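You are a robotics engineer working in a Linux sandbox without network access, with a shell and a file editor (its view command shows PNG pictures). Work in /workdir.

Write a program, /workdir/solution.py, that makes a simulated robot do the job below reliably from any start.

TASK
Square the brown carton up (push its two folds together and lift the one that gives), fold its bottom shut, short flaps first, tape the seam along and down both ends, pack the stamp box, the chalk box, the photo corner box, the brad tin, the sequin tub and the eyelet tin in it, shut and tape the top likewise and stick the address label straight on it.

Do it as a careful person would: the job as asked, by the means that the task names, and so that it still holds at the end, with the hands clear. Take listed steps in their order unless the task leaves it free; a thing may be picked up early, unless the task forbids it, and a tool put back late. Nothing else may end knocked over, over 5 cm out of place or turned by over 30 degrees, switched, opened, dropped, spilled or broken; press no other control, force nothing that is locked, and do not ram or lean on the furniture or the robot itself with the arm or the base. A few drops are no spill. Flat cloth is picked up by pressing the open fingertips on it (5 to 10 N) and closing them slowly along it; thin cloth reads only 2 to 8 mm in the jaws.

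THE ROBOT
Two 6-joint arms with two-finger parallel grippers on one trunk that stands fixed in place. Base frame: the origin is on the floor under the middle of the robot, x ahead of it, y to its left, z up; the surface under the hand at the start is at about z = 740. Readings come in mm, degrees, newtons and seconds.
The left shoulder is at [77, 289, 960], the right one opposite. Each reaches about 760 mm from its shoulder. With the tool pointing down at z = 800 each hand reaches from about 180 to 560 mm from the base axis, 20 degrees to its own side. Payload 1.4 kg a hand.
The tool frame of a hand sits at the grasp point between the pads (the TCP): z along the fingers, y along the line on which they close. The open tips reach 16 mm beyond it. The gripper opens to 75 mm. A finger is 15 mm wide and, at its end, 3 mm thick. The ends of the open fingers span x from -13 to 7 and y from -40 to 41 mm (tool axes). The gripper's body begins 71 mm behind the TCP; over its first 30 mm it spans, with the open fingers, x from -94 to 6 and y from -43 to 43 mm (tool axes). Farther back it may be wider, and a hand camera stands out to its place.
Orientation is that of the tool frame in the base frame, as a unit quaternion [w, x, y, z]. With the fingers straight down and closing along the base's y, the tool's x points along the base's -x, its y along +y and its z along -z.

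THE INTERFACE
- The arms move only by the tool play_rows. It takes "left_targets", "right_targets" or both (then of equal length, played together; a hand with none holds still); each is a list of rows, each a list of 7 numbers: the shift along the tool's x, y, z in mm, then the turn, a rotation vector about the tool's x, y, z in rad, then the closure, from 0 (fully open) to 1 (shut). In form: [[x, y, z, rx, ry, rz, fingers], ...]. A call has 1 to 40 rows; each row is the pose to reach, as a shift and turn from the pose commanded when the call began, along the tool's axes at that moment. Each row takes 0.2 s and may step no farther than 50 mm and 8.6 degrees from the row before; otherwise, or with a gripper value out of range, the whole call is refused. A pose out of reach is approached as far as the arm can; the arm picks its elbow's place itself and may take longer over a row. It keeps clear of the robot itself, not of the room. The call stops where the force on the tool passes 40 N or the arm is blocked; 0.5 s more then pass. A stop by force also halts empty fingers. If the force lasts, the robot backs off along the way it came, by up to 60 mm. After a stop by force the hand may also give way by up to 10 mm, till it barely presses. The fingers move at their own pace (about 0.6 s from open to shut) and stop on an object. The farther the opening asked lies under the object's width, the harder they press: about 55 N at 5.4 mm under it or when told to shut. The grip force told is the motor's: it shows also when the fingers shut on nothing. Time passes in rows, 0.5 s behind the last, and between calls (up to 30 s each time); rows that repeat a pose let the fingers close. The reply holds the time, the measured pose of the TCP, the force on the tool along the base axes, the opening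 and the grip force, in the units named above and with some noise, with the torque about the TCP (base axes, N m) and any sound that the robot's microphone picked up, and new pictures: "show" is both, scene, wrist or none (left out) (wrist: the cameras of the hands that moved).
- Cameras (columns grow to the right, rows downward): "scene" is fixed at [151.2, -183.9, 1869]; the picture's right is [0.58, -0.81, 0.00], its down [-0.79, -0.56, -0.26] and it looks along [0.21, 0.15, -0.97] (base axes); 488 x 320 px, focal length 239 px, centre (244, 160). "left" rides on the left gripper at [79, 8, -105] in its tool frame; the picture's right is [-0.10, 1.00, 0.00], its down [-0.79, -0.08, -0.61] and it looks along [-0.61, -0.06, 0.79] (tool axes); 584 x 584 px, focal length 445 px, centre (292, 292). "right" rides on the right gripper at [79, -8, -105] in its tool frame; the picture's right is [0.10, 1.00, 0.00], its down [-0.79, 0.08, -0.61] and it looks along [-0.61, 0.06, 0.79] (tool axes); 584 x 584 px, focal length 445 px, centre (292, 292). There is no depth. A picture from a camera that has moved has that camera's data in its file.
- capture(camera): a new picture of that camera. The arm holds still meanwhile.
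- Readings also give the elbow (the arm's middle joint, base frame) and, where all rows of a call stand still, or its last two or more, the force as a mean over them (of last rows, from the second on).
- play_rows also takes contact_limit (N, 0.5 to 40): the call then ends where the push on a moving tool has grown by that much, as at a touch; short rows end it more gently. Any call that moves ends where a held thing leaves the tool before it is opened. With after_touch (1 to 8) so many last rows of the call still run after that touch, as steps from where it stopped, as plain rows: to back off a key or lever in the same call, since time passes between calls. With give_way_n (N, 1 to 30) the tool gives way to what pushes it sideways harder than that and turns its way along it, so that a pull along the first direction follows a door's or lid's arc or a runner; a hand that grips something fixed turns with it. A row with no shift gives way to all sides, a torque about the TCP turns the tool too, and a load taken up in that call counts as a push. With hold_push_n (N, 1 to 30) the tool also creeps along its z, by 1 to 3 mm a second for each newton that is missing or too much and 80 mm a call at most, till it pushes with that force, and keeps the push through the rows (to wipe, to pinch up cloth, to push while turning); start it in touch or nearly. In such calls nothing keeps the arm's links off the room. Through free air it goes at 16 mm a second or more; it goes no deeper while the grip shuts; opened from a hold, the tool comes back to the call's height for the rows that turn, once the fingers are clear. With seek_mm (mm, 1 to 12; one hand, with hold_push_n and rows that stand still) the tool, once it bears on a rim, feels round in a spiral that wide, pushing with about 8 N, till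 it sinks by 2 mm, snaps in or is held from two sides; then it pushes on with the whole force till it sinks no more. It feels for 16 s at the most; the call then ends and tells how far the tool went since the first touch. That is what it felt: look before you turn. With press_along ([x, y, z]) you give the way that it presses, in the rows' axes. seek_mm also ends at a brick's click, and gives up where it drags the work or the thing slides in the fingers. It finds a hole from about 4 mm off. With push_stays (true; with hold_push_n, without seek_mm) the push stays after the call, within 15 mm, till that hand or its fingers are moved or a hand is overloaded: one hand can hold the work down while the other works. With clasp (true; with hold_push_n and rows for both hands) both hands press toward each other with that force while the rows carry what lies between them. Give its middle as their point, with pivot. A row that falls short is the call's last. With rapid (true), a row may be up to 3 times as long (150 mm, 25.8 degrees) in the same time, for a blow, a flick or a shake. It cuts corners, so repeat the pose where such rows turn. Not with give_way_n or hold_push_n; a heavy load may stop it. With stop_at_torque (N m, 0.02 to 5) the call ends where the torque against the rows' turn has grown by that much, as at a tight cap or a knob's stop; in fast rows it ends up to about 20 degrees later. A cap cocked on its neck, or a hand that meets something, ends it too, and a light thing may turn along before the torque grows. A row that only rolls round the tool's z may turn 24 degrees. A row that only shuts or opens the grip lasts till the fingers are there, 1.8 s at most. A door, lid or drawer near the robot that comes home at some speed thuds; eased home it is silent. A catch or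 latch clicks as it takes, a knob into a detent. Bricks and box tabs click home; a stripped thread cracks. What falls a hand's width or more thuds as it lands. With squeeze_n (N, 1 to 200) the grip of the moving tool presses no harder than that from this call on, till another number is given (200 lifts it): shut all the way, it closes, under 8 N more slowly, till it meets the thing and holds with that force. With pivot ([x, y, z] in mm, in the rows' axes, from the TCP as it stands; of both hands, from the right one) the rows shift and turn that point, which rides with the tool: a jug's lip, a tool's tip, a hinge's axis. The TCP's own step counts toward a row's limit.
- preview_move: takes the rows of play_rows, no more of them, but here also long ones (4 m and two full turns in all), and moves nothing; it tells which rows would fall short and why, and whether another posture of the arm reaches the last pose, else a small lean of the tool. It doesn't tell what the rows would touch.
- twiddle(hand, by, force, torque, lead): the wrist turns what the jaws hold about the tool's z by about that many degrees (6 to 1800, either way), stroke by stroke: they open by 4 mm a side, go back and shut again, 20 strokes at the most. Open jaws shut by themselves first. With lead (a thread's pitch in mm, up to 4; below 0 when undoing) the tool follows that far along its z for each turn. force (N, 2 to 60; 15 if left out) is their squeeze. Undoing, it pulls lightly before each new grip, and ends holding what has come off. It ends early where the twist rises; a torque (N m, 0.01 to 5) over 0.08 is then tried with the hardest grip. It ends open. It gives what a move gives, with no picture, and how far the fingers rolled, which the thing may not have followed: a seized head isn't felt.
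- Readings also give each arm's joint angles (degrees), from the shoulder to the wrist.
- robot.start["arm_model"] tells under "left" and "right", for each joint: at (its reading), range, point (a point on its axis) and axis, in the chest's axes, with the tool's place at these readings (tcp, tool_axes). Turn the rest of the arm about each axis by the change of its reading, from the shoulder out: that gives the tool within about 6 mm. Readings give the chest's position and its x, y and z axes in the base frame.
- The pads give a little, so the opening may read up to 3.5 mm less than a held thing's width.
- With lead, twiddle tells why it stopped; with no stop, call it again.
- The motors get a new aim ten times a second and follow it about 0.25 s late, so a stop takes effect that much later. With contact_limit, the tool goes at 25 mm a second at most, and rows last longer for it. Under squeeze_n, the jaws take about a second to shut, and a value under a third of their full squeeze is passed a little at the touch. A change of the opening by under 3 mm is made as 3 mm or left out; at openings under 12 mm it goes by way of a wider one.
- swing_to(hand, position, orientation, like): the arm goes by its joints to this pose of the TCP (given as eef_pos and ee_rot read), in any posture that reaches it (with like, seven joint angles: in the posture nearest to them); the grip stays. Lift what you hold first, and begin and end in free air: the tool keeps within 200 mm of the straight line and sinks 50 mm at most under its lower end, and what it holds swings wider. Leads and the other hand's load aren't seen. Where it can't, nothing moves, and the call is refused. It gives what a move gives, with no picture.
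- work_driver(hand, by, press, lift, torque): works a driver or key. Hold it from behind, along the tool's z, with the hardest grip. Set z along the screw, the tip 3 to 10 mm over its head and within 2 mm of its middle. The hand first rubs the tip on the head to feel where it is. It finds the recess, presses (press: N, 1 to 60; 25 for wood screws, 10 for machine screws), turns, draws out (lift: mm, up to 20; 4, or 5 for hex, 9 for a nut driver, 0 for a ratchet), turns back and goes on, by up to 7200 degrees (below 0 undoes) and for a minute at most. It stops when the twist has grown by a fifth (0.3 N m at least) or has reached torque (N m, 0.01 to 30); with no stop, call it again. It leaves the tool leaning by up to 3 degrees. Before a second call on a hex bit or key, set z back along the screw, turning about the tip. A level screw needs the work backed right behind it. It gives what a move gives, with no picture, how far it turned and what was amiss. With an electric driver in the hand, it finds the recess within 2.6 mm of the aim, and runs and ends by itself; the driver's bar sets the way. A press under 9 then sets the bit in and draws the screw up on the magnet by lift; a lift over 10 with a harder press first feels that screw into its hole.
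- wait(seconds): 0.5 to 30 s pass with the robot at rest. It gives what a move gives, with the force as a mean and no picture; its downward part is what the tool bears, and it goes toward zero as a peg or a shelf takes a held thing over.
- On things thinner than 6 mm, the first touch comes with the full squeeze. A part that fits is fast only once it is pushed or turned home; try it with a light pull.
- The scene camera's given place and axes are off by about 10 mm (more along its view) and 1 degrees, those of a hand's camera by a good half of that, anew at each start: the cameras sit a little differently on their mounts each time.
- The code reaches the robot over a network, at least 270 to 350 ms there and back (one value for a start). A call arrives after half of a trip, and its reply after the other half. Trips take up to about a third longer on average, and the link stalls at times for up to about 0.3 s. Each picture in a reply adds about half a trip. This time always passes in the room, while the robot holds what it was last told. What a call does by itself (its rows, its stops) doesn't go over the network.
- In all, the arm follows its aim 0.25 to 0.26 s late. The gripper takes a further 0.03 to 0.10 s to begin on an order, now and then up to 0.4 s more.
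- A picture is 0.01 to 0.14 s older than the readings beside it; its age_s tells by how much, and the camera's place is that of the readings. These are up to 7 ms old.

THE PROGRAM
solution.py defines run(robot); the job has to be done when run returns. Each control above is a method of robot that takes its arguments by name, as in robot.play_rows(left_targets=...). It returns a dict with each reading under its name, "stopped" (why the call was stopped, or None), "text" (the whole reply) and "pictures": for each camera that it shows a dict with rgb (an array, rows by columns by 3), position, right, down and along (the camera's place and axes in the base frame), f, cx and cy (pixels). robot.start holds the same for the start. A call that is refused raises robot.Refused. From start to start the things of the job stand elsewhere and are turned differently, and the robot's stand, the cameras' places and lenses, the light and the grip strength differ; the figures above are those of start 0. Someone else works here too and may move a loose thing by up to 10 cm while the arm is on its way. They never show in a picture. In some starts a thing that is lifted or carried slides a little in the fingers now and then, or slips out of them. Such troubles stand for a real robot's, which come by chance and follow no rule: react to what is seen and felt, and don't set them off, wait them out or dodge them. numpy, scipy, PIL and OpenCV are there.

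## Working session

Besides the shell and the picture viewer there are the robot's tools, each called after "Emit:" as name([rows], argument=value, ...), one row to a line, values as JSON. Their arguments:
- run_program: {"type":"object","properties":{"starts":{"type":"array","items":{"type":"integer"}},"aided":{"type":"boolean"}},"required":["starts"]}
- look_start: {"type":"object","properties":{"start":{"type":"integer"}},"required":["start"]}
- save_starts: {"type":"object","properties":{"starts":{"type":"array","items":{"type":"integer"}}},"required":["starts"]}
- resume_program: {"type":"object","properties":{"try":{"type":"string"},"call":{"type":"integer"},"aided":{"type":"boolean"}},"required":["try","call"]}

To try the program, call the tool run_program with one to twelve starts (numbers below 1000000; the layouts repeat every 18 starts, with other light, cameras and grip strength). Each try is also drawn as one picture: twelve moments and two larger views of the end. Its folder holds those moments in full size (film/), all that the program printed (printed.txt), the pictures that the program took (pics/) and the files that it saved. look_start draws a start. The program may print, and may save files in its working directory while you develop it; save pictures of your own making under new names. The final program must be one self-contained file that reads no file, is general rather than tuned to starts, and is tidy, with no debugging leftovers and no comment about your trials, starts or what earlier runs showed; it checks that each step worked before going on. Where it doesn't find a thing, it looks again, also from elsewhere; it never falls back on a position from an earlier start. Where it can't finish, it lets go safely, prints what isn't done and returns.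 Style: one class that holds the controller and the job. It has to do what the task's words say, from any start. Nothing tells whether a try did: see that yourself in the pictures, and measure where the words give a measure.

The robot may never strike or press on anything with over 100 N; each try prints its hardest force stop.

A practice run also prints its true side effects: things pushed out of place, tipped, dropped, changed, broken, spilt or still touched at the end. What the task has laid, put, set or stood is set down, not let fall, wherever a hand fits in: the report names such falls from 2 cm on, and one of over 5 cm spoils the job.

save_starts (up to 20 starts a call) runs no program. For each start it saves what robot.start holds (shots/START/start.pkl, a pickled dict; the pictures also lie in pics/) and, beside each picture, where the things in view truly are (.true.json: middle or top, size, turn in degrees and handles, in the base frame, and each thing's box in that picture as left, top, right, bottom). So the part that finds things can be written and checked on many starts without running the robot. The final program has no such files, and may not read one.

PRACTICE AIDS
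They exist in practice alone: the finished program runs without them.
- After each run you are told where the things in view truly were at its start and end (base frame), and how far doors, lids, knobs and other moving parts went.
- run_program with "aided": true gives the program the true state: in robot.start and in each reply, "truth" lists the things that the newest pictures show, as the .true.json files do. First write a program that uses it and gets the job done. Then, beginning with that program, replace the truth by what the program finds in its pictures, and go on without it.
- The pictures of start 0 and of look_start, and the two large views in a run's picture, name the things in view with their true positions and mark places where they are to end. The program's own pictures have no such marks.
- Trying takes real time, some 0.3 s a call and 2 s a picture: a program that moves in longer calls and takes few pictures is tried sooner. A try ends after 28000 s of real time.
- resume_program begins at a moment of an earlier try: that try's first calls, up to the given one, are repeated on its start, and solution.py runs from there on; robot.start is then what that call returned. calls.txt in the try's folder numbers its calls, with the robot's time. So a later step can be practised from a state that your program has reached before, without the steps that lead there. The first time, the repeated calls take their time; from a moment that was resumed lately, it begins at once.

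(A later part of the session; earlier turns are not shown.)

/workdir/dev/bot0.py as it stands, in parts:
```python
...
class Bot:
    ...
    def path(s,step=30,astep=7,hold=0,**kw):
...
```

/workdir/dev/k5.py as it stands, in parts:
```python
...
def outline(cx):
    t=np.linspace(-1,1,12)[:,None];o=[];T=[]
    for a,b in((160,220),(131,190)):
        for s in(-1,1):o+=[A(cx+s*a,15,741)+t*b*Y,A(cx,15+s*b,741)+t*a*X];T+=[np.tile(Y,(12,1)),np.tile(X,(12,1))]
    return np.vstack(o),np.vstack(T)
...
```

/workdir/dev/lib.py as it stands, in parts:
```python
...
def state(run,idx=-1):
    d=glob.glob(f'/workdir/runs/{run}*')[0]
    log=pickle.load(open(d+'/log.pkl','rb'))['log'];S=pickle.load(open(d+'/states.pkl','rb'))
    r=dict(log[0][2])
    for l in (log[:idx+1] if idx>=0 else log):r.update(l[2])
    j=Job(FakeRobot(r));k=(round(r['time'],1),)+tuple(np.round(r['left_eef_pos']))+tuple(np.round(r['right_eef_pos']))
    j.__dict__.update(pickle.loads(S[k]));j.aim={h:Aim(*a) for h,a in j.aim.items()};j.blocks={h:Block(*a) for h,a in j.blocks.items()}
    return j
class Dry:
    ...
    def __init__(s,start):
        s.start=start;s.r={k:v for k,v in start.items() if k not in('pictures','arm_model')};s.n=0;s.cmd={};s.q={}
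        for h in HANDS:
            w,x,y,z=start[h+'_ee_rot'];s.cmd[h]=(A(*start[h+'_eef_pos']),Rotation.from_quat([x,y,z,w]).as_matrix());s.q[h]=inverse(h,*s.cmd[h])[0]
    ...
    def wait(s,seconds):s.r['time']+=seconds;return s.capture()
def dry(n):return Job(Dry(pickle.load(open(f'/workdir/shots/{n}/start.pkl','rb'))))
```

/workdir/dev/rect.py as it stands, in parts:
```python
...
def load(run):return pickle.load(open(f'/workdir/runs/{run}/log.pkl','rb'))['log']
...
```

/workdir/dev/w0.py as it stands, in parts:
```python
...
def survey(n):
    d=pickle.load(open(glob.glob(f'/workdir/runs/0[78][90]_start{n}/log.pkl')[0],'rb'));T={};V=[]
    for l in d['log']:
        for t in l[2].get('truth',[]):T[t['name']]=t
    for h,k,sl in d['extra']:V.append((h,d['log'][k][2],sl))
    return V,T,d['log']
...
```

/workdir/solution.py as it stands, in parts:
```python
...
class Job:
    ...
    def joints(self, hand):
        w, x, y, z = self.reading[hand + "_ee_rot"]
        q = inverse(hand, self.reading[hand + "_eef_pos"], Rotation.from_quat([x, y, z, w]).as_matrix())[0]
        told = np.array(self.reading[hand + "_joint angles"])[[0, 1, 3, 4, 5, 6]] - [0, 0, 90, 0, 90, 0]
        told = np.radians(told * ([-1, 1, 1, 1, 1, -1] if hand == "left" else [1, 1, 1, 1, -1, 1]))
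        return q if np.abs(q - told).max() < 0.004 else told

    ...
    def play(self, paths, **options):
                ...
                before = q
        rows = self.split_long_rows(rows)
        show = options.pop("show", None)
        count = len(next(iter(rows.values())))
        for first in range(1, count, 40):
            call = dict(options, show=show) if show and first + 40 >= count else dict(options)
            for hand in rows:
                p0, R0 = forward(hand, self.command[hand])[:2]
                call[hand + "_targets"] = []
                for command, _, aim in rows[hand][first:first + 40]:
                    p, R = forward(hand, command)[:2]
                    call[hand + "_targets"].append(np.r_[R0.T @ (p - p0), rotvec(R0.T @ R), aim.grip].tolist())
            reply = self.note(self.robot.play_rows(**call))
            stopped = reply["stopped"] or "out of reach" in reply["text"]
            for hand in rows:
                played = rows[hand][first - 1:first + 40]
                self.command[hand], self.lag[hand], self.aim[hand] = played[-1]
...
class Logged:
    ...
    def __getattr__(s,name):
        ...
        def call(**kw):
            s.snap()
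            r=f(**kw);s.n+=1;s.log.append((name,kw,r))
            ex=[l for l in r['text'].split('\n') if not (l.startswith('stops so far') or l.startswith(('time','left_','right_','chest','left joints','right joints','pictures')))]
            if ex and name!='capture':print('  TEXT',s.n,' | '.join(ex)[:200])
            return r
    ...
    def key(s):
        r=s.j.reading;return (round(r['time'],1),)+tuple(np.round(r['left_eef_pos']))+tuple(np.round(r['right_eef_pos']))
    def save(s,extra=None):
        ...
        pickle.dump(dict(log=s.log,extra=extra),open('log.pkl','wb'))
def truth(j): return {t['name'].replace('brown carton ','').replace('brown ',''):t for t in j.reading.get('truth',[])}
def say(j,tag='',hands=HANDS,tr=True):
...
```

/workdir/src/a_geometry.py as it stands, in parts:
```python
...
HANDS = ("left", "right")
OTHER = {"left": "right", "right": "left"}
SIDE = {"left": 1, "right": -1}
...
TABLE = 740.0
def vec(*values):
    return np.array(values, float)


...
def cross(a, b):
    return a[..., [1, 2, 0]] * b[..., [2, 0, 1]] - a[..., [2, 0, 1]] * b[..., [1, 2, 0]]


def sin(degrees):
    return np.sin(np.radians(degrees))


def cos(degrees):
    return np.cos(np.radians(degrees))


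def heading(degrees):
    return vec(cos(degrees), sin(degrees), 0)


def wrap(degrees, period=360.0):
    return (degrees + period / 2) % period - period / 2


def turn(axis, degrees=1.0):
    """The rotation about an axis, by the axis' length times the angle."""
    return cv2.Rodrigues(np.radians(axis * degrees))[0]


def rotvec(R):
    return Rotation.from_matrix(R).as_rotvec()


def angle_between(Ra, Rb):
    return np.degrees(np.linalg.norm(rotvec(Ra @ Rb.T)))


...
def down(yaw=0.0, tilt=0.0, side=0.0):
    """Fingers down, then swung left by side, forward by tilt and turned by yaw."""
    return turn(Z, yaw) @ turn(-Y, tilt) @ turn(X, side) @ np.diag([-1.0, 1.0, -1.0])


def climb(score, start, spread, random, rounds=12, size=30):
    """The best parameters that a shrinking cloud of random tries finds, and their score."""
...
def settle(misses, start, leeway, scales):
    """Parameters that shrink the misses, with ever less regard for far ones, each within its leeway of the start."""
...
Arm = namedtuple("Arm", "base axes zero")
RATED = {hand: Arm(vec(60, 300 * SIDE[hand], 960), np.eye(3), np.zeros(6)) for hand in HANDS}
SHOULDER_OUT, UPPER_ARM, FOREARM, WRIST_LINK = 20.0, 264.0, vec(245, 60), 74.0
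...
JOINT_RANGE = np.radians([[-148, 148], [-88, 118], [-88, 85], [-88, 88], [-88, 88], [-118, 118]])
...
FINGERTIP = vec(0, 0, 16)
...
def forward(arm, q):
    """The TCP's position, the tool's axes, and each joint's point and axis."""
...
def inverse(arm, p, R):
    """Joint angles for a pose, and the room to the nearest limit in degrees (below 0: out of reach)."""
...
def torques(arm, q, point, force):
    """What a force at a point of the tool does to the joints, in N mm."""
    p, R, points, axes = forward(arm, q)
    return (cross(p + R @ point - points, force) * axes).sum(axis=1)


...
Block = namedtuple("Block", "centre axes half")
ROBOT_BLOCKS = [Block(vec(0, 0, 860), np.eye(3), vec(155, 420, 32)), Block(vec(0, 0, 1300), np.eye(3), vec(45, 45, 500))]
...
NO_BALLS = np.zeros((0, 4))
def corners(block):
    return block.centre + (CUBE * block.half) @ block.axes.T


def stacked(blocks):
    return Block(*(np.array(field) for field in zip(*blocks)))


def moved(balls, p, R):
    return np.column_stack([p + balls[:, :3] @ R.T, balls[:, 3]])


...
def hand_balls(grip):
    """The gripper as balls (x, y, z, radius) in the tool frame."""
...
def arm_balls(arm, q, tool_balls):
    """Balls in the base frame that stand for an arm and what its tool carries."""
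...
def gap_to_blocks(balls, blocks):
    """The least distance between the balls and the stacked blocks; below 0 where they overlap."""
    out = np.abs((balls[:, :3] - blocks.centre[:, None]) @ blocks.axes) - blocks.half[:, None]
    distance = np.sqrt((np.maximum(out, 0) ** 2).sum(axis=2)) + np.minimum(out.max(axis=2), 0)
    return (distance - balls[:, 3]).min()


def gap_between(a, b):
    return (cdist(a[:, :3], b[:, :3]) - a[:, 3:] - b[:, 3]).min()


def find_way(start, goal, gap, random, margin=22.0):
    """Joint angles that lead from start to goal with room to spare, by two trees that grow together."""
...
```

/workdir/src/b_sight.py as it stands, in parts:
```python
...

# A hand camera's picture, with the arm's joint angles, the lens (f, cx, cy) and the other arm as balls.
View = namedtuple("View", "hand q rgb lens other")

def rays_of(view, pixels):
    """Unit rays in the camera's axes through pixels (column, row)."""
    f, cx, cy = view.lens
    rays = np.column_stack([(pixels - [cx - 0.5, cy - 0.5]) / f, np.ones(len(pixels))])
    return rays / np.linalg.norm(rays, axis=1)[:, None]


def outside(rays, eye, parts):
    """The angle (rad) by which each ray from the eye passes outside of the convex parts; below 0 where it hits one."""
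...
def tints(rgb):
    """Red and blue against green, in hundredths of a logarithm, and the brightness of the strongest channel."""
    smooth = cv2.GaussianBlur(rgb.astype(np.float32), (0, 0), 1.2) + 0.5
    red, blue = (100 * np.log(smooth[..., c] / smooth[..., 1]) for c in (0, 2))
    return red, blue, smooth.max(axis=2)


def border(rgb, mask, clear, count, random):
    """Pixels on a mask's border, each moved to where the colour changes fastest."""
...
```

View /workdir/v/a.png

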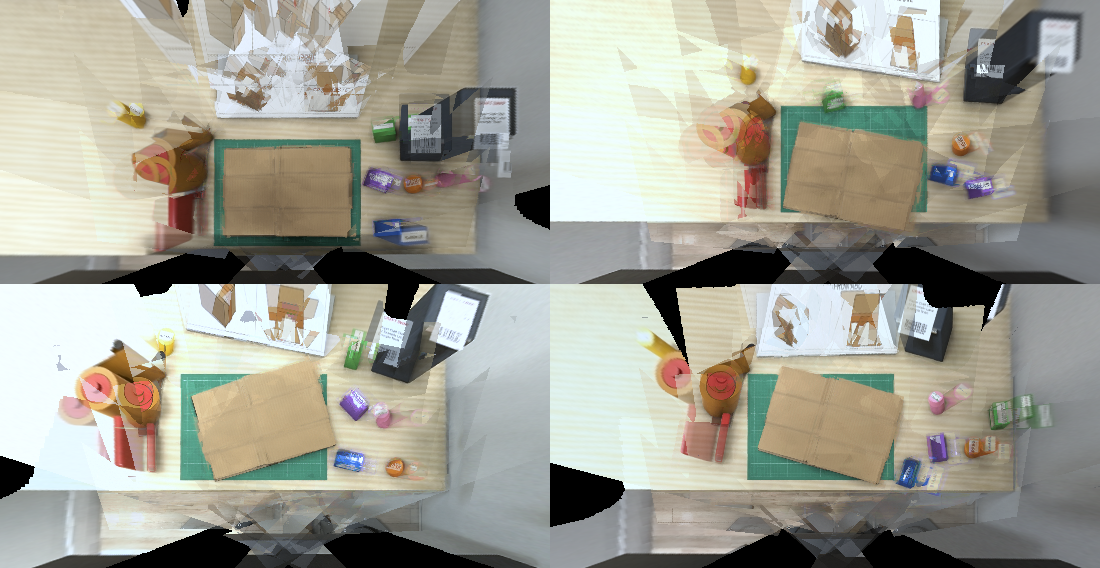

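```bash
cd /workdir/src && cat > c_things.py <<'E'


# -------------------------------------------------------------------------- things

def cuboid(*spans):
    return np.array(list(product(*spans)), float)


def drum(x, y, radius, low, high):
    return np.array([vec(x, y, z) + radius * heading(a) for a in range(0, 360, 15) for z in (low, high)])


def placed(parts, x, y, yaw=0.0, z=0.0):
    R = turn(Z, yaw)
    return [part @ R.T + [x, y, z] for part in parts]


# Colours: the least and the most strength of the tint, and its direction with a tolerance.
COLOURS = {"mat": (26, 120, 200, 20), "wood": (12, 29, 300, 28), "card": (30.5, 50, 303, 13), "tape": (50, 190, 301, 11),
           "blue": (35, 190, 127, 20), "purple": (35, 190, 60, 18), "lime": (45, 190, 235, 13), "pink": (30, 90, 19, 13),
           "orange": (66, 190, 303, 9), "yellow": (62, 190, 283, 8), "red": (60, 190, 350, 14)}
MAT_TINT = vec(-56, -20.5)
MAT_TOP, MAT_HALF = 741.0, vec(159.5, 219.7)

Item = namedtuple("Item", "colour size")
ITEMS = {"stamp box": Item("blue", vec(78, 46, 30)), "chalk box": Item("purple", vec(72, 50, 22)),
         "brad tin": Item("orange", vec(52, 52, 24)), "eyelet tin": Item("yellow", vec(48, 48, 30)),
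         "sequin tub": Item("pink", vec(44, 44, 38)), "photo corner box": Item("lime", vec(62, 40, 34))}

# The tape gun's own frame has its origin in the handle's middle; it lies on its side, with x toward the roller.
GUN_HEIGHT = TABLE + 29
GUN_PARTS = [cuboid((-59, 52), (-15, 15), (-14, 14)), drum(130, 25.5, 55, -24, 24), drum(130, 25.5, 38, -29, 29)]
ROLLER = vec(235, -32.5, 0)
GUN_BALLS = np.array([(x, 0, 0, 20) for x in (-45, -15, 15, 45)]
                     + [(130 + 30 * cos(a), 25.5 + 30 * sin(a), z, 27) for a in range(0, 360, 45) for z in (-8, 8)]
                     + [(x, y, z, r) for x, y, r in ((235, -32.5, 14), (222, -15, 11), (205, -12, 18)) for z in (-17, 0, 17)])
GUN_WEIGHT = (4.5, vec(90, 12, 0))

LABEL_HALF, FEEDER_HALF = vec(57, 38), vec(59, 60, 37.5)
LABEL_HEIGHT, FEEDER_BEHIND_LABEL = TABLE + 75, 26.0
LEAFLET_LEAN, LEAFLET_HALF = 25.0, vec(30, 210, 146)

# The carton: where its middle is, which way its seam runs, how it is tipped (a rotation), the angle between
# its walls, and by how much the flaps at its upper and at its lower end are folded in.
Carton = namedtuple("Carton", "x y yaw tipped skew upper lower")
STANDING, ON_SIDE, ON_END = np.eye(3), turn(X, 90), turn(Y, 90)
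OPEN, SHUT = np.zeros(4), np.full(4, 90.0)
WALL_OUT, HINGE_UP, FLAP = vec(112, 82, 112, 82), vec(47, 51, 47, 51), 80.0


def panels(box):
    """A carton's walls and flaps as blocks. Its sides count from the seam's far end to the left; even ones are short."""
    lean = 80 * heading(box.skew)
    folds = np.array([110 * X - lean, 110 * X + lean, -110 * X + lean, -110 * X - lean])
    spans = np.roll(folds, -1, axis=0) - folds
    blocks = {}
    for side, half in enumerate((80, 110, 80, 110)):
        along = spans[side] / (2 * half)
        out = vec(along[1], -along[0], 0)
        middle = folds[side] + half * along + 2 * out
        blocks[f"wall {side}"] = Block(middle, np.array([out, along, Z]).T, vec(2, half, HINGE_UP[side]))
        for name, up, angle in (("upper", Z, box.upper[side]), ("lower", -Z, box.lower[side])):
            c, s = cos(angle), sin(angle)
            axes = np.array([c * out + s * up, along, c * up - s * out]).T
            blocks[f"{name} {side}"] = Block(middle + HINGE_UP[side] * up + FLAP / 2 * axes[:, 2], axes, vec(2, half - 4, FLAP / 2))
    R = turn(Z, box.yaw) @ box.tipped
    depth = max(np.abs(R[2] @ b.axes) @ b.half - R[2] @ b.centre for b in blocks.values())
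    middle = vec(box.x, box.y, MAT_TOP + depth)
    return {"box " + name: Block(middle + R @ b.centre, R @ b.axes, b.half) for name, b in blocks.items()}


def carton_parts(box):
    """The carton's outline as convex parts."""
    points = {name: corners(block) for name, block in panels(box).items()}
    body = [name for name in points if "wall" in name or getattr(box, name.split()[1])[int(name[-1])] > 89]
    return [np.vstack([points.pop(name) for name in body])] + list(points.values())


def middle_of(box):
    blocks = panels(box)
    return (blocks["box wall 0"].centre + blocks["box wall 2"].centre) / 2


def yaw_of(block):
    return np.degrees(np.arctan2(block.axes[1, 0], block.axes[0, 0]))


def leaflet_block(x, y, yaw):
    axes = turn(Z, yaw) @ turn(Y, LEAFLET_LEAN)
    return Block(vec(x, y, TABLE) + axes @ (LEAFLET_HALF * [1, 0, 1]), axes, LEAFLET_HALF)


def gun_block(x, y, yaw):
    return Block(vec(x, y, GUN_HEIGHT) + turn(Z, yaw) @ vec(93.5, 18, 0), turn(Z, yaw), vec(154, 63, 29))
E
cat > d_motion.py <<'E'


# ---------------------------------------------------------------------- the joints

# A joint comes to rest behind its command, and yields to a load in its servo and in its gear (N mm per rad).
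FRICTION_LAG = np.radians([0.28, 0.05, 1.05, 1.2, 1.0, 0.85])
DROOP = np.radians([0.0, -0.17, -0.18, 0.0, 0.0, 0.0])
BACKLASH = np.radians([0.12, 0.1, 0.04, 0.19, 0.2, 0.13])
SERVO_STIFFNESS = vec(80, 80, 80, 10, 10, 10) * 1000
GEAR_STIFFNESS = vec(570, 570, 570, 130, 130, 130) * 1000
LONGEST_LEAD = 62.0
NO_PUSH, NO_LOAD = np.zeros(3), (0.0, np.zeros(3))

# What a hand is told: the TCP's place and axes, the closure, and the force that it is to exert.
Aim = namedtuple("Aim", "p R grip push", defaults=(None,) * 4)


def lag_limit(q):
    """How far a command leads a moving joint; the shoulder's friction grows with the arm's reach."""
    lever = 5.4 * UPPER_ARM * np.sin(q[1]) + 3.7 * (FOREARM @ [np.cos(q[1] + q[2]), np.sin(q[1] + q[2])] + 20)
    return FRICTION_LAG + BACKLASH + np.radians([0, abs(lever) / 1000, 0, 0, 0, 0])


class Trouble(Exception):
    """A step of the job has failed."""


class Job:
    """The controller of both arms and the steps of the job."""

    def __init__(self, robot):
        self.robot = robot
        self.reading = dict(robot.start)
        self.random = np.random.default_rng(0)
        self.arm = dict(RATED)
        self.command = {hand: self.joints(hand) for hand in HANDS}
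        self.lag = {hand: np.zeros(6) for hand in HANDS}
        self.trim = {hand: np.zeros(6) for hand in HANDS}
        self.load = {hand: NO_LOAD for hand in HANDS}
        self.contact = {hand: FINGERTIP for hand in HANDS}
        self.carried = {hand: NO_BALLS for hand in HANDS}
        self.aim = {hand: Aim(*self.pose(hand), 0.0, NO_PUSH) for hand in HANDS}
        self.blocks = {"table": Block(vec(500, 0, TABLE - 100), np.eye(3), vec(900, 1500, 100))}
        self.mount, self.blind, self.cast = {}, {}, {}
        self.mat = self.box = self.gun = self.gun_home = self.grasp = self.label = None

    # ---------------------------------------------------------------- readings

    def read_pose(self, hand):
        w, x, y, z = self.reading[hand + "_ee_rot"]
        return vec(*self.reading[hand + "_eef_pos"]), Rotation.from_quat([x, y, z, w]).as_matrix()

    def joints(self, hand):
        """The motors' angles; the tool's pose tells them more finely than their own readings."""
        q = inverse(RATED[hand], *self.read_pose(hand))[0]
        told = np.array(self.reading[hand + "_joint angles"])[[0, 1, 3, 4, 5, 6]] - [0, 0, 90, 0, 90, 0]
        told = np.radians(told * ([-1, 1, 1, 1, 1, -1] if hand == "left" else [1, 1, 1, 1, -1, 1]))
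        return q if np.abs(q - told).max() < 0.004 else told

    def flex(self, hand, q):
        """How far the links sag behind the motors under their own weight and a held thing's."""
        weight, centre = self.load[hand]
        own = torques(RATED[hand], q, vec(-20, 0, -90), -8 * Z) * [0, 0, 0, 1, 1, 1] + [0, 9000 * np.sin(q[1]), 0, 0, 0, 0]
        return (own + torques(RATED[hand], q, centre, -weight * Z)) / GEAR_STIFFNESS

    def links(self, hand):
        q = self.joints(hand)
        return q + self.flex(hand, q) - BACKLASH * np.clip(self.lag[hand] / lag_limit(q), -1, 1)

    def pose(self, hand):
        """Where the tool truly is, as far as the calibration tells."""
        return forward(self.arm[hand], self.links(hand))[:2]

    def touch_point(self, hand):
        p, R = self.pose(hand)
        return p + R @ self.contact[hand]

    def miss(self, hand):
        """From where the tool's point of contact is aimed to where it is."""
        aim = self.aim[hand]
        return self.touch_point(hand) - aim.p - aim.R @ self.contact[hand]

    def width(self, hand):
        return self.reading[hand + "_width"]

    def heard(self, sound):
        return any(sound in line for line in self.reading["text"].splitlines() if line.startswith("heard"))

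    def note(self, reply):
        self.reading.update(reply)
        return reply

    def pause(self, seconds):
        for _ in range(int(np.ceil(seconds / 30))):
            self.note(self.robot.wait(seconds=min(seconds, 30)))

    # ------------------------------------------------------------------ motion

    def lead(self, hand, q, lag, push):
        """The command that brings the links to q against their friction, the held load and a push."""
        arm, (weight, centre) = self.arm[hand], self.load[hand]
        p, _, points, axes = forward(arm, q)
        shifts = np.linspace(1, 0, 21)[:, None] * torques(arm, q, self.contact[hand], push) / SERVO_STIFFNESS
        length = np.linalg.norm((lag + shifts) @ cross(axes, p - points), axis=1)
        give = shifts[np.argmax(length < LONGEST_LEAD + 3.3 * np.linalg.norm(push))]
        bear = torques(arm, q, centre, weight * Z) / SERVO_STIFFNESS
        return q - self.flex(hand, q) + lag + DROOP + self.trim[hand] + bear + give

    def anchor(self, hand):
        """Takes the place where a free hand has come to rest as its aim, so that the next move makes up for the miss."""
        q = self.links(hand)
        self.aim[hand] = Aim(*self.pose(hand), *self.aim[hand][2:])
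        miss = self.command[hand] - self.lead(hand, q, self.lag[hand], self.aim[hand].push)
        self.trim[hand] = np.clip(self.trim[hand] + miss, -0.03, 0.03)

    def adopt(self, hand, command):
        self.command[hand] = command
        self.lag[hand] = np.clip(command - self.joints(hand), -lag_limit(command), lag_limit(command))
        self.trim[hand] = np.zeros(6)
        self.aim[hand] = Aim(*self.pose(hand), self.aim[hand].grip, NO_PUSH)

    def commands(self, hand, path):
        """The command, the lag and the aim of each row of a path, after those of the present."""
        arm, lag = self.arm[hand], self.lag[hand]
        rows, before = [(self.command[hand], lag, self.aim[hand])], inverse(arm, *self.aim[hand][:2])[0]
        for aim in path:
            q, room = inverse(arm, aim.p, aim.R)
            if room < -2 or gap_to_blocks(arm_balls(arm, q, hand_balls(aim.grip)), ROBOT) < 0:
                raise Trouble(f"the {hand} hand cannot reach {np.round(aim.p)}")
            lag = np.clip(lag + 5 * (q - before), -lag_limit(q), lag_limit(q))
            rows.append((np.clip(self.lead(hand, q, lag, aim.push), *(JOINT_RANGE + [0.01, -0.01]).T), lag, aim))
            before = q
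        return rows

    @staticmethod
    def split_long_rows(rows):
        split = {hand: own[:1] for hand, own in rows.items()}
        for i in range(1, len(next(iter(rows.values())))):
            parts = 1
            for hand, own in rows.items():
                (pa, Ra), (pb, Rb) = (forward(RATED[hand], own[k][0])[:2] for k in (i - 1, i))
                parts = max(parts, int(max(np.linalg.norm(pb - pa) / 47, angle_between(Ra, Rb) / 8.1)) + 1)
            for (hand, own), k in product(rows.items(), range(1, parts + 1)):
                split[hand].append((own[i - 1][0] + (own[i][0] - own[i - 1][0]) * k / parts, *own[i][1:]))
        return split

    def play(self, paths, **options):
        """Plays aims, one a row, leading each joint by its friction and its load."""
        rows = self.split_long_rows({hand: self.commands(hand, path) for hand, path in paths.items()})
        for first in range(1, len(next(iter(rows.values()))), 40):
            targets = {}
            for hand, own in rows.items():
                p0, R0 = forward(RATED[hand], self.command[hand])[:2]
                poses = [(*forward(RATED[hand], command)[:2], aim.grip) for command, _, aim in own[first:first + 40]]
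                targets[hand + "_targets"] = [[*(p - p0) @ R0, *rotvec(R0.T @ R), grip] for p, R, grip in poses]
            try:
                reply = self.note(self.robot.play_rows(**targets, **options))
            except self.robot.Refused as refusal:
                raise Trouble(f"a move was refused ({refusal})")
            stop = reply["stopped"] or "out of reach" in reply["text"] and "a pose was out of reach"
            for hand, own in rows.items():
                played = own[first - 1:first + 40]
                self.command[hand], self.lag[hand], self.aim[hand] = played[-1]
                if stop:
                    self.recover_command(hand, played)
            if stop:
                for hand in HANDS if "now the measured one" in reply["text"] else ():
                    self.adopt(hand, self.joints(hand))
                raise Trouble(f"a move was stopped ({stop})")

    def recover_command(self, hand, played):
        """After a stop the command lies on the rows' line, as far along as the tool got."""
        here = self.read_pose(hand)

        def distance(row):
            p, R = forward(RATED[hand], row[0])[:2]
            return np.hypot(np.linalg.norm(p - here[0]), angle_between(R, here[1]))
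        line = [(a[0] + part * (b[0] - a[0]), b[2]) for a, b in zip(played, played[1:]) for part in np.linspace(0, 1, 25)]
        command, self.aim[hand] = min(line, key=distance)
        self.adopt(hand, command)

    def move(self, ways, speed=150.0, rest=1, arcs=False, exact=False, **options):
        """Moves each hand through its waypoints (the fields of Aim; None keeps a value), all hands together.

        The way between two waypoints is straight, or with arcs straight in the joints' angles.
        With exact, the hands begin in free air and make up for what they have missed so far.
        """
        for hand in ways if exact else ():
            self.anchor(hand)
        now, paths = {hand: self.aim[hand] for hand in ways}, {hand: [] for hand in ways}
        for i in range(max(len(way) for way in ways.values())):
            goal, steps = {}, 1
            for hand, way in ways.items():
                a = now[hand]
                b = goal[hand] = Aim(*(old if new is None else new for old, new in zip(a, Aim(*way[min(i, len(way) - 1)]))))
                length = max(np.linalg.norm(b.p - a.p), 5 * angle_between(b.R, a.R) * min(1.0, speed / 100))
                steps = max(steps, int(np.ceil(max(length / (0.2 * speed), np.linalg.norm(b.push - a.push) / 3))))
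            for hand in ways:
                a, b, arm = now[hand], goal[hand], self.arm[hand]
                qa, qb, twist = inverse(arm, a.p, a.R)[0], inverse(arm, b.p, b.R)[0], np.degrees(rotvec(b.R @ a.R.T))
                for part in np.arange(1, steps + 1) / steps:
                    straight = a.p + part * (b.p - a.p), turn(twist, part) @ a.R
                    pose = forward(arm, qa + part * (qb - qa))[:2] if arcs and part < 1 else straight
                    paths[hand].append(Aim(*pose, b.grip, a.push + part * (b.push - a.push)))
            now = goal
        self.play({hand: path + path[-1:] * rest for hand, path in paths.items()}, **options)

    def go(self, hand, *waypoints, **options):
        self.move({hand: waypoints}, **options)

    def together(self, *stages, **options):
        """Moves both hands through stages, each of which holds a waypoint for either."""
        self.move({hand: [stage[hand] for stage in stages] for hand in HANDS}, **options)

    def grip(self, hand, closure, **options):
        self.go(hand, Aim(grip=closure), rest=5, **options)

    # -------------------------------------------------------------- free space

    def body(self, hand):
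        aim = self.aim[hand]
        tool = np.vstack([hand_balls(aim.grip), self.carried[hand]])
        return arm_balls(self.arm[hand], inverse(self.arm[hand], aim.p, aim.R)[0], tool)

    def obstacles(self, ignore=()):
        return stacked([block for name, block in self.blocks.items() if not name.startswith(ignore)] + ROBOT_BLOCKS)

    def gauge(self, hand, grip, ignore=(), alone=False):
        """A function of a hand's joint angles that tells how clear it is of all things and, unless alone, of the other arm."""
        own, theirs = np.vstack([hand_balls(grip), self.carried[hand]]), self.body(OTHER[hand])
        blocks = self.obstacles(ignore)

        def gap(q):
            balls = arm_balls(self.arm[hand], q, own)
            return min(gap_to_blocks(balls, blocks), np.inf if alone else gap_between(balls, theirs) - 15)
        return gap

    def room(self, hand, grip, ignore=(), alone=False):
        """A function of a hand's pose that tells the room around it; below 0 where it touches or is out of reach."""
        gap = self.gauge(hand, grip, ignore, alone)

        def room(p, R, *_):
            q, reach = inverse(self.arm[hand], p, R)
            return min(gap(q), 3 * reach) if reach > 0 else 3 * reach - 10
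        return room

    def travel(self, hand, p, R, grip=None, push=NO_PUSH, speed=200.0):
        """Takes a hand through free air to a pose, round whatever is in the way."""
        arm, grip = self.arm[hand], self.aim[hand].grip if grip is None else grip
        start, (goal, reach) = inverse(arm, *self.aim[hand][:2])[0], inverse(arm, p, R)
        if reach < 0:
            raise Trouble(f"the {hand} hand cannot reach {np.round(p)}")
        way = find_way(start, goal, self.gauge(hand, min(grip, self.aim[hand].grip)), self.random)
        if way is None:
            raise Trouble(f"the {hand} hand finds no way to {np.round(p)}")
        self.trim[hand] = np.zeros(6)
        self.go(hand, *[Aim(*forward(arm, q)[:2], grip, push) for q in way[1:]], speed=speed, rest=3, arcs=True)
E
python3 - <<'E'
s=open('a_geometry.py').read()
s=s.replace('''def moved(balls''','''ROBOT = stacked(ROBOT_BLOCKS)


def moved(balls''')
open('a_geometry.py','w').write(s)
E
cat > e_look.py <<'E'

    # ------------------------------------------------------------------- sight

    def snap(self, hand):
        picture = self.note(self.robot.capture(camera=hand))["pictures"][hand]
        if hand not in self.mount:
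            p, R = self.read_pose(hand)
            axes = np.column_stack([picture["right"], picture["down"], picture["along"]])
            self.mount[hand] = (np.array(picture["position"]) - p) @ R, R.T @ axes
        lens = picture["f"], picture["cx"], picture["cy"]
        return View(hand, self.links(hand), np.asarray(picture["rgb"]), lens, self.body(OTHER[hand]), {})

    def camera(self, view):
        p, R = forward(self.arm[view.hand], view.q)[:2]
        offset, axes = self.mount[view.hand]
        return p + R @ offset, R @ axes

    def look(self, hand, target, distance, azimuth, elevation):
        """A view of a target, as nearly from the wished direction as the room allows; the fingers stay out of its way."""
        room, offset = self.room(hand, 0.0), self.mount[hand][0]

        def pose(x):
            ray = turn(Z, x[0]) @ vec(cos(x[1]), 0, -sin(x[1]))
            R = turn(ray, x[3]) @ down(x[0], 65 - x[1])
            return target - x[2] * ray - R @ offset, R

        def score(x):
            return min(room(*pose(x)), 35) - 0.3 * np.hypot(x[0] - azimuth, x[1] - elevation) - 0.05 * np.hypot(x[2] - distance, x[3])
        best = climb(score, (azimuth, elevation, distance, 0), (20, 15, 30, 30), self.random, 15)[0]
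        self.travel(hand, *pose(best), 0.0)
        return self.snap(hand)

    def mask(self, view, colours):
        """The pixels of a view that have one of the colours."""
        if not view.masks:
            red, blue, bright = tints(view.rgb)
            red, blue = red - self.cast[view.hand][0], blue - self.cast[view.hand][1]
            strength, direction = np.hypot(red, blue), np.degrees(np.arctan2(blue, red))
            for name, (least, most, way, tolerance) in COLOURS.items():
                view.masks[name] = (strength > least) & (strength < most) & (np.abs(wrap(direction - way)) < tolerance) & (bright > 25)
            lit = np.percentile(bright[~self.blind[view.hand]], 75)
            view.masks["paper"] = (strength < 9) & (bright > 0.68 * lit)
            view.masks["slate"] = (strength < 14) & (bright < 0.48 * lit)
            view.masks["glare"] = view.rgb.min(axis=2) > 247
        return np.any([view.masks[name] for name in colours], axis=0)

    def unhidden(self, view, rays, ignore):
        """Which rays of a view meet neither the robot nor a known thing other than those to ignore."""
        eye = self.camera(view)[0]
        blocks = [b for name, b in self.blocks.items() if not name.startswith(ignore + ("table", "wall"))] + ROBOT_BLOCKS[:1]
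        balls = view.other[:, :3] - eye
        distance = np.linalg.norm(balls, axis=1)
        past_arm = rays @ balls.T < np.sqrt(np.maximum(distance ** 2 - (view.other[:, 3] + 8) ** 2, 0))
        return (outside(rays, eye, [corners(block) for block in blocks]) > 0.004) & (past_arm.all(axis=1) | ("arm" in ignore))

    def footprint(self, views, colours, height, ignore):
        """Where the pixels of some colours lie if they are at a height, and the area that each stands for."""
        points, areas = [], []
        for view in views:
            eye, axes = self.camera(view)
            pixels = np.argwhere((self.mask(view, colours) & ~self.blind[view.hand])[::3, ::3])[:, ::-1] * 3.0
            rays = rays_of(view, pixels) @ axes.T
            rays = rays[(rays[:, 2] < -0.3) & self.unhidden(view, rays, ignore)]
            distance = (height - eye[2]) / rays[:, 2]
            points.append((eye + rays * distance[:, None])[:, :2])
            areas.append((3 * distance / view.lens[0]) ** 2)
        return np.vstack(points), np.concatenate(areas)

    def spot(self, views, colours, height, size, ignore):
        """The place on the table where the views show most of some colours within a patch of that size."""
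        points, areas = self.footprint(views, colours, height, ignore)
        right_end = self.blocks["wall"].centre[1] + self.blocks["wall"].half[1]
        cells = np.arange(self.mat[0] - MAT_HALF[0] - 40, 850, 8.0), np.arange(right_end, 800, 8.0)
        votes = ndimage.gaussian_filter(np.histogram2d(*points.T, cells, weights=areas)[0], size / 24, mode="constant")
        return vec(*(edges[i] + 4 for edges, i in zip(cells, np.unravel_index(np.argmax(votes), votes.shape))))

    def evidence(self, view, parts, leeway, colours, ignore):
        """Rays round some parts with how much each speaks for the thing, and rays along the border of its colours."""
        eye, axes = self.camera(view)
        mask = ndimage.binary_opening(ndimage.binary_closing(self.mask(view, colours), iterations=2))
        grid = np.argwhere(~self.blind[view.hand][::3, ::3])[:, ::-1] * 3
        slack = leeway / np.linalg.norm(np.vstack(parts).mean(axis=0) - eye)

        def nearby(pixels):
            rays = rays_of(view, pixels) @ axes.T
            keep = outside(rays, eye, [np.vstack(parts)]) < slack
            keep[keep] = self.unhidden(view, rays[keep], ignore)
            return pixels[keep], rays[keep]
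        pixels, rays = nearby(grid)
        some = self.random.permutation(len(rays))[:2000]
        u, v = pixels[some].T
        bare = self.mask(view, [name for name in ("wood", "mat") if name not in colours])
        votes = np.where(self.mask(view, ["glare"])[v, u], 0, np.where(mask[v, u], 1, np.where(bare[v, u], -1, -0.2)))
        edge = nearby(border(view.rgb, mask, ~self.blind[view.hand], 1500, self.random))[1][:300]
        return eye, rays[some], votes * np.sqrt(len(rays) / max(len(some), 1)), edge

    def fit(self, views, shape, starts, spread, colours, ignore, leeway=25.0):
        """Fits the outline of a shape, a function from parameters to convex parts, to the views.

        Gives the parameters, and how well the outline and the colours agree, from 0 to 1.
        """
        seen = [self.evidence(view, shape(starts[0]), leeway + 2 * spread[0], colours, ignore) for view in views]
        seen = sorted(seen, key=lambda sight: -np.maximum(sight[2], 0).sum())[:5]

        def overlap(x):
            parts = shape(x)
            return sum(votes @ np.clip(0.5 - 100 * outside(rays, eye, parts), 0, 1) for eye, rays, votes, _ in seen)

        def misses(x):
            parts = shape(x)
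            return np.concatenate([445 * outside(edge, eye, parts) for eye, _, _, edge in seen])
        best = max((climb(overlap, start, spread, self.random, 4 + 2 * len(spread), 25) for start in starts), key=lambda found: found[1])[0]
        best = settle(misses, best, np.array(spread) / 10, (4, 3, 2, 1.5, 1.5))
        beyond = np.concatenate([outside(rays, eye, shape(best)) * np.linalg.norm(shape(best)[0][0] - eye) for eye, rays, _, _ in seen])
        votes = np.concatenate([sight[2] for sight in seen])
        right, wrong = votes[(votes > 0) & (beyond < 1)], votes[np.where(votes > 0, (beyond > 1) & (beyond < leeway), beyond < -1)]
        return best, right.sum() / (right.sum() + np.abs(wrong).sum() + 20)

    # ------------------------------------------------------------- calibration

    def survey(self):
        """Views of the whole table from postures that turn every joint, with the hands high above it."""
        self.blocks["unknown near"] = Block(vec(500, 0, 800), np.eye(3), vec(400, 900, 60))
        self.blocks["unknown far"] = Block(vec(750, 0, 900), np.eye(3), vec(200, 900, 150))
        outer, inner = sorted(HANDS, key=lambda hand: -SIDE[hand] * self.aim[hand].p[1])
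        views = []
        self.rest(outer)
        for hand in (inner, outer):
            postures = np.radians(SURVEY_POSTURES) * ([-1, 1, 1, 1, -1, -1] if hand == "left" else 1)
            poses = [forward(RATED[hand], q)[:2] for q in postures]
            poses += [(vec(x, SIDE[hand] * y, z), down(SIDE[hand] * yaw, tilt)) for x, y, z, yaw, tilt in SURVEY_SIDES]
            for pose in poses:
                self.travel(hand, *pose, 0.0)
                views.append(self.snap(hand))
        del self.blocks["unknown near"], self.blocks["unknown far"]
        return views

    def rest(self, hand):
        self.travel(hand, vec(260, SIDE[hand] * 340, 965), down(0, -5))

    def meet_camera(self, hand, views):
        """Learns a camera's colour cast and what its gripper hides; gives the rays to the open fingertips."""
        red, blue, bright = np.array([tints(view.rgb) for view in views]).transpose(1, 0, 2, 3)
        green = (red < -35) & (blue < -5) & (bright > 50)
        if green.sum() < 5000:
            raise Trouble("the cutting mat is not in sight")
        self.cast[hand] = vec(np.median(red[green]), np.median(blue[green])) - MAT_TINT
        peak = np.sort(bright, axis=0)[-2]
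        patches = ndimage.label(ndimage.binary_opening(peak < 0.56 * np.median(peak[:200])))[0]
        gripper = np.isin(patches, patches[-60:][patches[-60:] > 0])
        self.blind[hand] = ndimage.binary_dilation(gripper, iterations=3)
        tips = []
        for first in (90, 292):
            v, u = np.nonzero(gripper[:, first:first + 202])
            tips.append((first + u[v < v.min() + 5].mean(), v[v < v.min() + 5].mean()))
        return rays_of(views[0], np.array(tips))

    def calibrate(self, views):
        """Finds the errors of both arms and cameras, with the places of the mat and the flat carton, from the mat's outline."""
        tips = {hand: self.meet_camera(hand, [view for view in views if view.hand == hand]) for hand in HANDS}
        mounts, edges = dict(self.mount), []
        for view in views:
            green = ndimage.binary_opening(ndimage.binary_closing(self.mask(view, ["mat"]), iterations=3), iterations=2)
            lit = green & (view.rgb[..., 1] > 0.62 * np.median(view.rgb[green, 1] if green.any() else 0))
            clear = ndimage.binary_dilation(lit, iterations=7) & ~self.blind[view.hand]
            edges.append(rays_of(view, border(view.rgb, green, clear, 150, self.random)))
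        mat = rectangle_round(self.footprint(views, ["mat"], MAT_TOP, ())[0])
        card = self.footprint(views, ["card"], MAT_TOP + 10, ())[0]
        flat = rectangle_round(card[np.linalg.norm(card - mat[:2], axis=1) < 260]) - [0, 0, 90]
        flat_parts = carton_parts(Carton(0, 0, 0, ON_SIDE, FLAT_SKEW, OPEN, OPEN))
        flat_parts = [flat_parts[0]] + [np.vstack(flat_parts[i:i + 2]) for i in (1, 3, 5, 7)]

        def misses(x):
            found = []
            for hand, errors in zip(HANDS, x[6:].reshape(2, -1)):
                self.arm[hand] = arm_with_errors(hand, errors[:11])
                offset, axes = self.mount[hand] = mounts[hand][0] + mounts[hand][1] @ errors[11:14], mounts[hand][1] @ turn(errors[14:])
                seen = (OPEN_FINGERTIPS - offset) @ axes
                found += [110 * (seen / np.linalg.norm(seen, axis=1)[:, None] - tips[hand])[:, :2].ravel()] * 16
            under, over = placed([cuboid(*np.outer(MAT_HALF, (-1, 1)), (TABLE, MAT_TOP))], *x[:3]), placed(flat_parts, *x[3:6])
            for view, edge in zip(views, edges):
                eye, axes = self.camera(view)
                rays = edge @ axes.T
                found.append(445 * np.maximum(outside(rays, eye, under), -outside(rays, eye, over)))
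            return np.concatenate(found)
        leeway = np.r_[99, 99, 5, 99, 99, 30, np.tile(USUAL_ERRORS, 2)] / 2.5
        best = settle(misses, np.r_[mat, flat, np.zeros(34)], leeway, (80, 60, 40, 25, 15, 10, 6, 4, 3, 2, 1.5, 1.5))
        agreement = np.mean(np.abs(misses(best)) < 2)
        if agreement < 0.65:
            self.arm, self.mount = dict(RATED), mounts
            raise Trouble("the views of the mat do not agree")
        for hand in HANDS:
            self.anchor(hand)
        self.mat = best[:3]
        self.set_box(Carton(*best[3:6], ON_SIDE, FLAT_SKEW, OPEN, OPEN))

    def set_box(self, box):
        self.box = box
        self.blocks.update(panels(box))
E
cat >> b_sight.py <<'E'


def rectangle_round(points):
    """The middle and the yaw, within 45 degrees of the base's axes, of the smallest rectangle round most of the points."""
    if len(points) < 100:
        raise Trouble("the mat or the carton on it is not in sight")
    spans = {yaw: np.percentile(points @ turn(Z, yaw)[:2, :2], [2, 98], axis=0) for yaw in range(-44, 45, 2)}
    yaw = min(spans, key=lambda yaw: np.prod(np.ptp(spans[yaw], axis=0)))
    return vec(*turn(Z, yaw)[:2, :2] @ spans[yaw].mean(axis=0), yaw)


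# Postures of the right arm, mirrored for the left, and poses (x, y, z, yaw, tilt) over the table's ends.
SURVEY_POSTURES = [(9, 21, 1, 69, 19, -86), (32, 15, 13, 35, -7, -94), (-4, 3, 45, 51, 62, 22), (53, 22, -8, 66, 12, 108),
                   (72, 30, -2, 77, -47, -5)]
SURVEY_SIDES = [(440, 300, 1010, 15, 22), (380, 330, 980, 0, 0), (250, 350, 965, 0, -8)]
OPEN_FINGERTIPS = np.array([(5.2, -39, 14.5), (5.2, 39, 14.5)])
# The size of an arm's errors: six joints' zeros, the base's shift and lean, the camera's shift and turn.
USUAL_ERRORS = (0.4, 0.4, 0.4, 1.8, 1.5, 2.1, 0.9, 0.7, 0.7, 0.15, 0.35, 2.5, 3.7, 6.6, 0.3, 0.3, 0.3)


def arm_with_errors(hand, errors):
    """An arm whose joints' zeros are off, though hardly its TCP in the middle of its reach."""
    arm, middle = RATED[hand]._replace(zero=np.radians(errors[:6])), np.radians([0, 30, -10, 68, 0, 0])
    shift = forward(RATED[hand], middle)[0] - forward(arm, middle)[0] + vec(-1.4, 0, -1.4) + errors[6:9]
    return Arm(arm.base + shift, turn(vec(errors[9], errors[10] - 0.9, 0)), arm.zero)
E
sed -i 's/View = namedtuple("View", "hand q rgb lens other")/View = namedtuple("View", "hand q rgb lens other masks")/; s/the lens (f, cx, cy) and the other arm as balls\./the lens (f, cx, cy), the other arm as balls and its colours./' b_sight.py
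sed -i 's/^OPEN, SHUT = np.zeros(4), np.full(4, 90.0)/OPEN, SHUT, FLAT_SKEW = np.zeros(4), np.full(4, 90.0), 2.0/' c_things.py
cat > f_find.py <<'E'

    # ---------------------------------------------------------- finding things

    def find_room(self, views):
        """Finds the wall at the table's right end and the leaflet that stands behind the mat."""
        x, y = self.mat[:2]
        table = lambda end: [cuboid((x - 120, x + 200), (end[0], y - 300), (TABLE - 1, TABLE))]
        end = self.fit(views, table, [(y - 550,)], (100,), ["wood"], ())[0][0]
        self.blocks["wall"] = Block(vec(500, end - 100, 1000), np.eye(3), vec(900, 100, 900))
        face = lambda place: [corners(leaflet_block(*place))[:4]]
        place = self.fit(views, face, [(x + 240, y, 0)], (35, 40, 8), ["paper"], ())[0]
        self.blocks["leaflet"] = leaflet_block(*place)

    def find_gun(self, views):
        colours, ignore = ["red", "tape"], ("gun",)
        roll = self.spot(views, ["red"], GUN_HEIGHT + 25, 75, ignore)
        shape = lambda x: placed(GUN_PARTS, *(x[:2] - (turn(Z, x[2]) @ vec(130, 25.5, 0))[:2]), x[2], GUN_HEIGHT)
        (x, y, yaw), quality = self.fit(views, shape, [(*roll, yaw) for yaw in (0, 90, 180, 270)], (25, 25, 30), colours, ignore, 130)
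        if quality > 0.5:
            self.gun = vec(*(vec(x, y, 0) - turn(Z, yaw) @ vec(130, 25.5, 0))[:2], wrap(yaw))
            self.blocks["gun"] = gun_block(*self.gun)
        return quality > 0.5

    def find_item(self, name, views):
        """Finds an item on the table; it may have fallen onto another of its faces."""
        colour, size = ITEMS[name]
        x, y = self.spot(views, [colour], TABLE + size[2] / 2, size[0], (name,))
        is_round = size[0] == size[1]
        solid = drum(0, 0, size[0] / 2, 0, size[2]) if is_round else cuboid(*np.outer(size[:2], (-0.5, 0.5)), (0, size[2]))
        starts = [(x, y)] if is_round else [(x, y, yaw) for yaw in (0, 60, 120)]
        place, quality = self.fit(views, lambda at: placed([solid], *at, z=TABLE), starts, (12, 12, 20)[:len(starts[0])], [colour], (name,))
        if quality > 0.55:
            self.blocks[name] = Block(vec(*place[:2], TABLE + size[2] / 2), turn(Z, 0 if is_round else place[2]), size / 2)
        return quality > 0.55

    def find_label(self, views):
        """Finds the feeder, and on it the label, whose free end points toward the robot."""
        ignore = ("feeder",)
        x, y = self.spot(views, ["slate"], TABLE + 45, 120, ignore)
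        solid = cuboid(*np.outer(FEEDER_HALF[:2], (-1, 1)), (TABLE, LABEL_HEIGHT))
        (x, y, yaw), quality = self.fit(views, lambda at: placed([solid], *at), [(x, y, 0), (x, y, 45)], (20, 20, 15), ["slate"], ignore)
        if quality < 0.5:
            return False
        yaw = wrap(yaw, 90)
        self.blocks["feeder"] = Block(vec(x, y, TABLE + FEEDER_HALF[2]), turn(Z, yaw), FEEDER_HALF)
        sheet = cuboid(*np.outer(LABEL_HALF, (-1, 1)), (LABEL_HEIGHT,))
        start = vec(*(vec(x, y, 0) - FEEDER_BEHIND_LABEL * heading(yaw))[:2], yaw)
        place, quality = self.fit(views, lambda at: placed([sheet], *at), [start], (4, 4, 3), ["paper"], ignore, 8)
        self.label = place if quality > 0.5 else None
        return quality > 0.5
E
cat > ../dev/dev2.py <<'E'

import pickle, time, traceback
np.set_printoptions(precision=1,suppress=True,linewidth=170)
A=vec
TUPLES={'Aim':Aim,'Block':Block,'Arm':Arm,'Carton':Carton,'View':View}
def plain(o):
    if isinstance(o,tuple) and hasattr(o,'_fields'):return ('#',type(o).__name__,[({} if f=='masks' else plain(x)) for f,x in zip(o._fields,o)])
    if isinstance(o,dict):return {k:plain(v) for k,v in o.items()}
    if isinstance(o,(list,tuple)):return type(o)(plain(x) for x in o)
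    return o
def rich(o):
    if isinstance(o,tuple) and len(o)==3 and isinstance(o[0],str) and o[0]=='#':return TUPLES[o[1]](*[rich(x) for x in o[2]])
    if isinstance(o,dict):return {k:rich(v) for k,v in o.items()}
    if isinstance(o,(list,tuple)):return type(o)(rich(x) for x in o)
    return o
def dump(j,full=False):return pickle.dumps(plain({k:v for k,v in j.__dict__.items() if k not in('robot','reading') and (full or k!='blind')}))
class Logged:
    def __init__(s,robot):s.r=robot;s.start=robot.start;s.Refused=robot.Refused;s.log=[('start',{},robot.start)];s.n=0;s.states={};s.fits=[];s.views=[];s.T={}
    def __getattr__(s,name):
        f=getattr(s.r,name)
        def call(**kw):
            s.snap();r=f(**kw);s.n+=1;s.log.append((name,kw,{k:v for k,v in r.items() if k!='pictures'}))
            for t in r.get('truth',[]):s.T[t['name'].replace('brown carton ','').replace('brown ','')]=dict(t,n=s.n)
            ex=[l for l in r['text'].split('\n') if not l.startswith(('stops so far','time','left_','right_','chest','left joints','right joints','pictures'))]
            if ex and name!='capture':print('  TEXT',s.n,' | '.join(ex)[:200])
            return r
        return call
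    def snap(s):s.states[s.key()]=dump(s.j)
    def key(s):r=s.j.reading;return (round(r['time'],1),)+tuple(np.round(r['left_eef_pos']))+tuple(np.round(r['right_eef_pos']))
    def save(s):
        s.snap();pickle.dump((s.states,{h:np.packbits(b) for h,b in s.j.blind.items()}),open('states2.pkl','wb'));pickle.dump(dict(log=s.log,views=s.views),open('log.pkl','wb'))
def restore(j,state,blind):
    j.__dict__.update(rich(pickle.loads(state)));j.blind={h:np.unpackbits(b)[:584*584].reshape(584,584)>0 for h,b in blind.items()}
_snap=Job.snap
def snap(j,hand):
    v=_snap(j,hand)
    if isinstance(j.robot,Logged):j.robot.views.append((j.robot.n,plain(v),dump(j),j.reading.get('truth')))
    return v
Job.snap=snap
def run(robot):
    robot=Logged(robot);j=Job(robot);robot.j=j;j.resumed=False
    if robot.start['time']>0:
        import glob
        k=np.array(robot.key());best=(9,None)
        for f in sorted(glob.glob('/workdir/runs/*/states2.pkl'))[::-1]:
            S,blind=pickle.load(open(f,'rb'))
            for kk,v in S.items():
                d=np.abs(np.array(kk)-k).max()
                if d<best[0]:best=(d,v,blind,f)
            if best[0]<1.1:break
        if best[1] is None:print('NO STATE')
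        else:restore(j,*best[1:3]);print('state',best[0],best[3]);j.resumed=True
    try:experiment(j)
    except Exception:print('\n'.join(l for l in traceback.format_exc().split('\n') if not l.startswith('    '))[-700:])
    robot.save()
E
cat > ../dev/mk2.sh <<'E'
#!/bin/bash
cd /workdir/dev; cat ../src/[a-y]_*.py dev2.py "$@" > /workdir/solution.py; python3 -m py_compile /workdir/solution.py
E
chmod +x ../dev/mk2.sh
cat > ../dev/lib2.py <<'E'
import pickle,glob,sys,time
exec(compile(''.join(open(f).read() for f in sorted(glob.glob('/workdir/src/[a-y]_*.py'))+['/workdir/dev/dev2.py']),'ALL','exec'))
class Dry:
    Refused=RuntimeError
    def __init__(s,start):
        s.start=start;s.pics=start.get('pictures');s.r={k:v for k,v in start.items() if k not in('pictures','arm_model')};s.n=0;s.cmd={};s.q={};s.T={}
        for h in HANDS:
            w,x,y,z=start[h+'_ee_rot'];s.cmd[h]=(A(*start[h+'_eef_pos']),Rotation.from_quat([x,y,z,w]).as_matrix());s.q[h]=inverse(RATED[h],*s.cmd[h])[0]
    def play_rows(s,**k):
        s.n+=1
        for h in HANDS:
            if h+'_targets' in k:
                p0,R0=s.cmd[h]
                for r in np.array(k[h+'_targets']):
                    p,R=p0+R0@r[:3],R0@Rotation.from_rotvec(r[3:6]).as_matrix();qc=inverse(RATED[h],p,R)[0]-DROOP;L=lag_limit(qc)-BACKLASH;s.q[h]=np.clip(s.q[h],qc-L,qc+L)
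                s.cmd[h]=(p,R);s.put(h,r[6]);n=len(k[h+'_targets'])
        s.r['time']+=n*.2+.8
        return dict(s.r,stopped=None,text='',pictures={})
    def put(s,h,grip):
        p,R=forward(RATED[h],s.q[h])[:2];x,y,z,w=Rotation.from_matrix(R).as_quat();q=np.degrees(s.q[h])*([-1,1,1,1,1,-1] if h=='left' else [1,1,1,1,-1,1])+[0,0,90,0,90,0]
        s.r.update({h+'_eef_pos':list(p),h+'_ee_rot':[w,x,y,z],h+'_joint angles':list(np.insert(q,2,0)),h+'_width':75*(1-grip)})
    def capture(s,**k):s.n+=1;return dict(s.r,stopped=None,text='',pictures=s.pics)
    def wait(s,seconds):s.r['time']+=seconds;return s.capture()
def dry(n):return Job(Dry(pickle.load(open(f'/workdir/shots/{n}/start.pkl','rb'))))
def loadrun(run):
    d=glob.glob(f'/workdir/runs/{run}*')[0];L=pickle.load(open(d+'/log.pkl','rb'));S,blind=pickle.load(open(d+'/states2.pkl','rb'));return L,S,blind
def job_at(run,idx=-1):
    L,S,blind=loadrun(run);r=dict(L['log'][0][2])
    for l in (L['log'][:idx+1] if idx>=0 else L['log']):r.update(l[2])
    j=Job(Dry(r));restore(j,S[(round(r['time'],1),)+tuple(np.round(r['left_eef_pos']))+tuple(np.round(r['right_eef_pos']))],blind)
    for h in HANDS:j.robot.cmd[h]=forward(RATED[h],j.command[h])[:2]
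    return j
def truths(L):return {t['name'].replace('brown carton ','').replace('brown ',''):t for l in L['log'] for t in l[2].get('truth',[])}
E
cat > ../dev/g1.py <<'E'
def experiment(j):
    views=j.survey();j.calibrate(views);print(j.mat,j.box[:3])
E
cd ../dev; cat > /tmp/t.py <<'E'
exec(open('lib2.py').read())
for n in range(18):
    j=dry(n);lo=[];play=j.play
    def spy(paths,**k):
        for h,P in paths.items():
            for a in P:
                b=arm_balls(j.arm[h],inverse(j.arm[h],a.p,a.R)[0],hand_balls(0));lo.append(((b[:,1]-b[:,3]).min(),(b[:,2]-b[:,3]).min(),(b[:,0]+b[:,3]-.466*(b[:,2]-740)).max()))
        play(paths,**k)
    j.play=spy;y0=(j.body('right')[:,1]-j.body('right')[:,3]).min();j.survey();lo=np.array(lo);print(n,round(y0),lo.min(0)[:2],lo.max(0)[2].round(),round(j.reading['time']),end=' | ')
E
python3 /tmp/t.py; ./mk2.sh g1.py
```

```text
0 -313 [-412.5  882. ] 410.0 71 | 1 -365 [-412.5  882. ] 410.0 70 | 2 -330 [-412.5  882. ] 410.0 70 | 3 -330 [-412.5  882. ] 410.0 71 | 4 -309 [-412.5  882.8] 410.0 71 | 5 -589 [-550.9  882. ] 410.0 70 | 6 -328 [-412.5  882. ] 410.0 71 | 7 -308 [-412.5  882.8] 410.0 71 | 8 -327 [-412.5  882. ] 410.0 70 | 9 -328 [-412.5  882. ] 410.0 71 | 10 -316 [-412.5  882. ] 410.0 71 | 11 -338 [-412.5  882. ] 410.0 70 | 12 -311 [-412.5  882. ] 410.0 71 | 13 -313 [-412.5  882.8] 410.0 71 | 14 -320 [-412.5  882. ] 410.0 70 | 15 -332 [-412.5  882. ] 410.0 70 | 16 -573 [-527.8  882. ] 410.0 71 | 17 -329 [-412.5  882. ] 410.0 70 | 
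```

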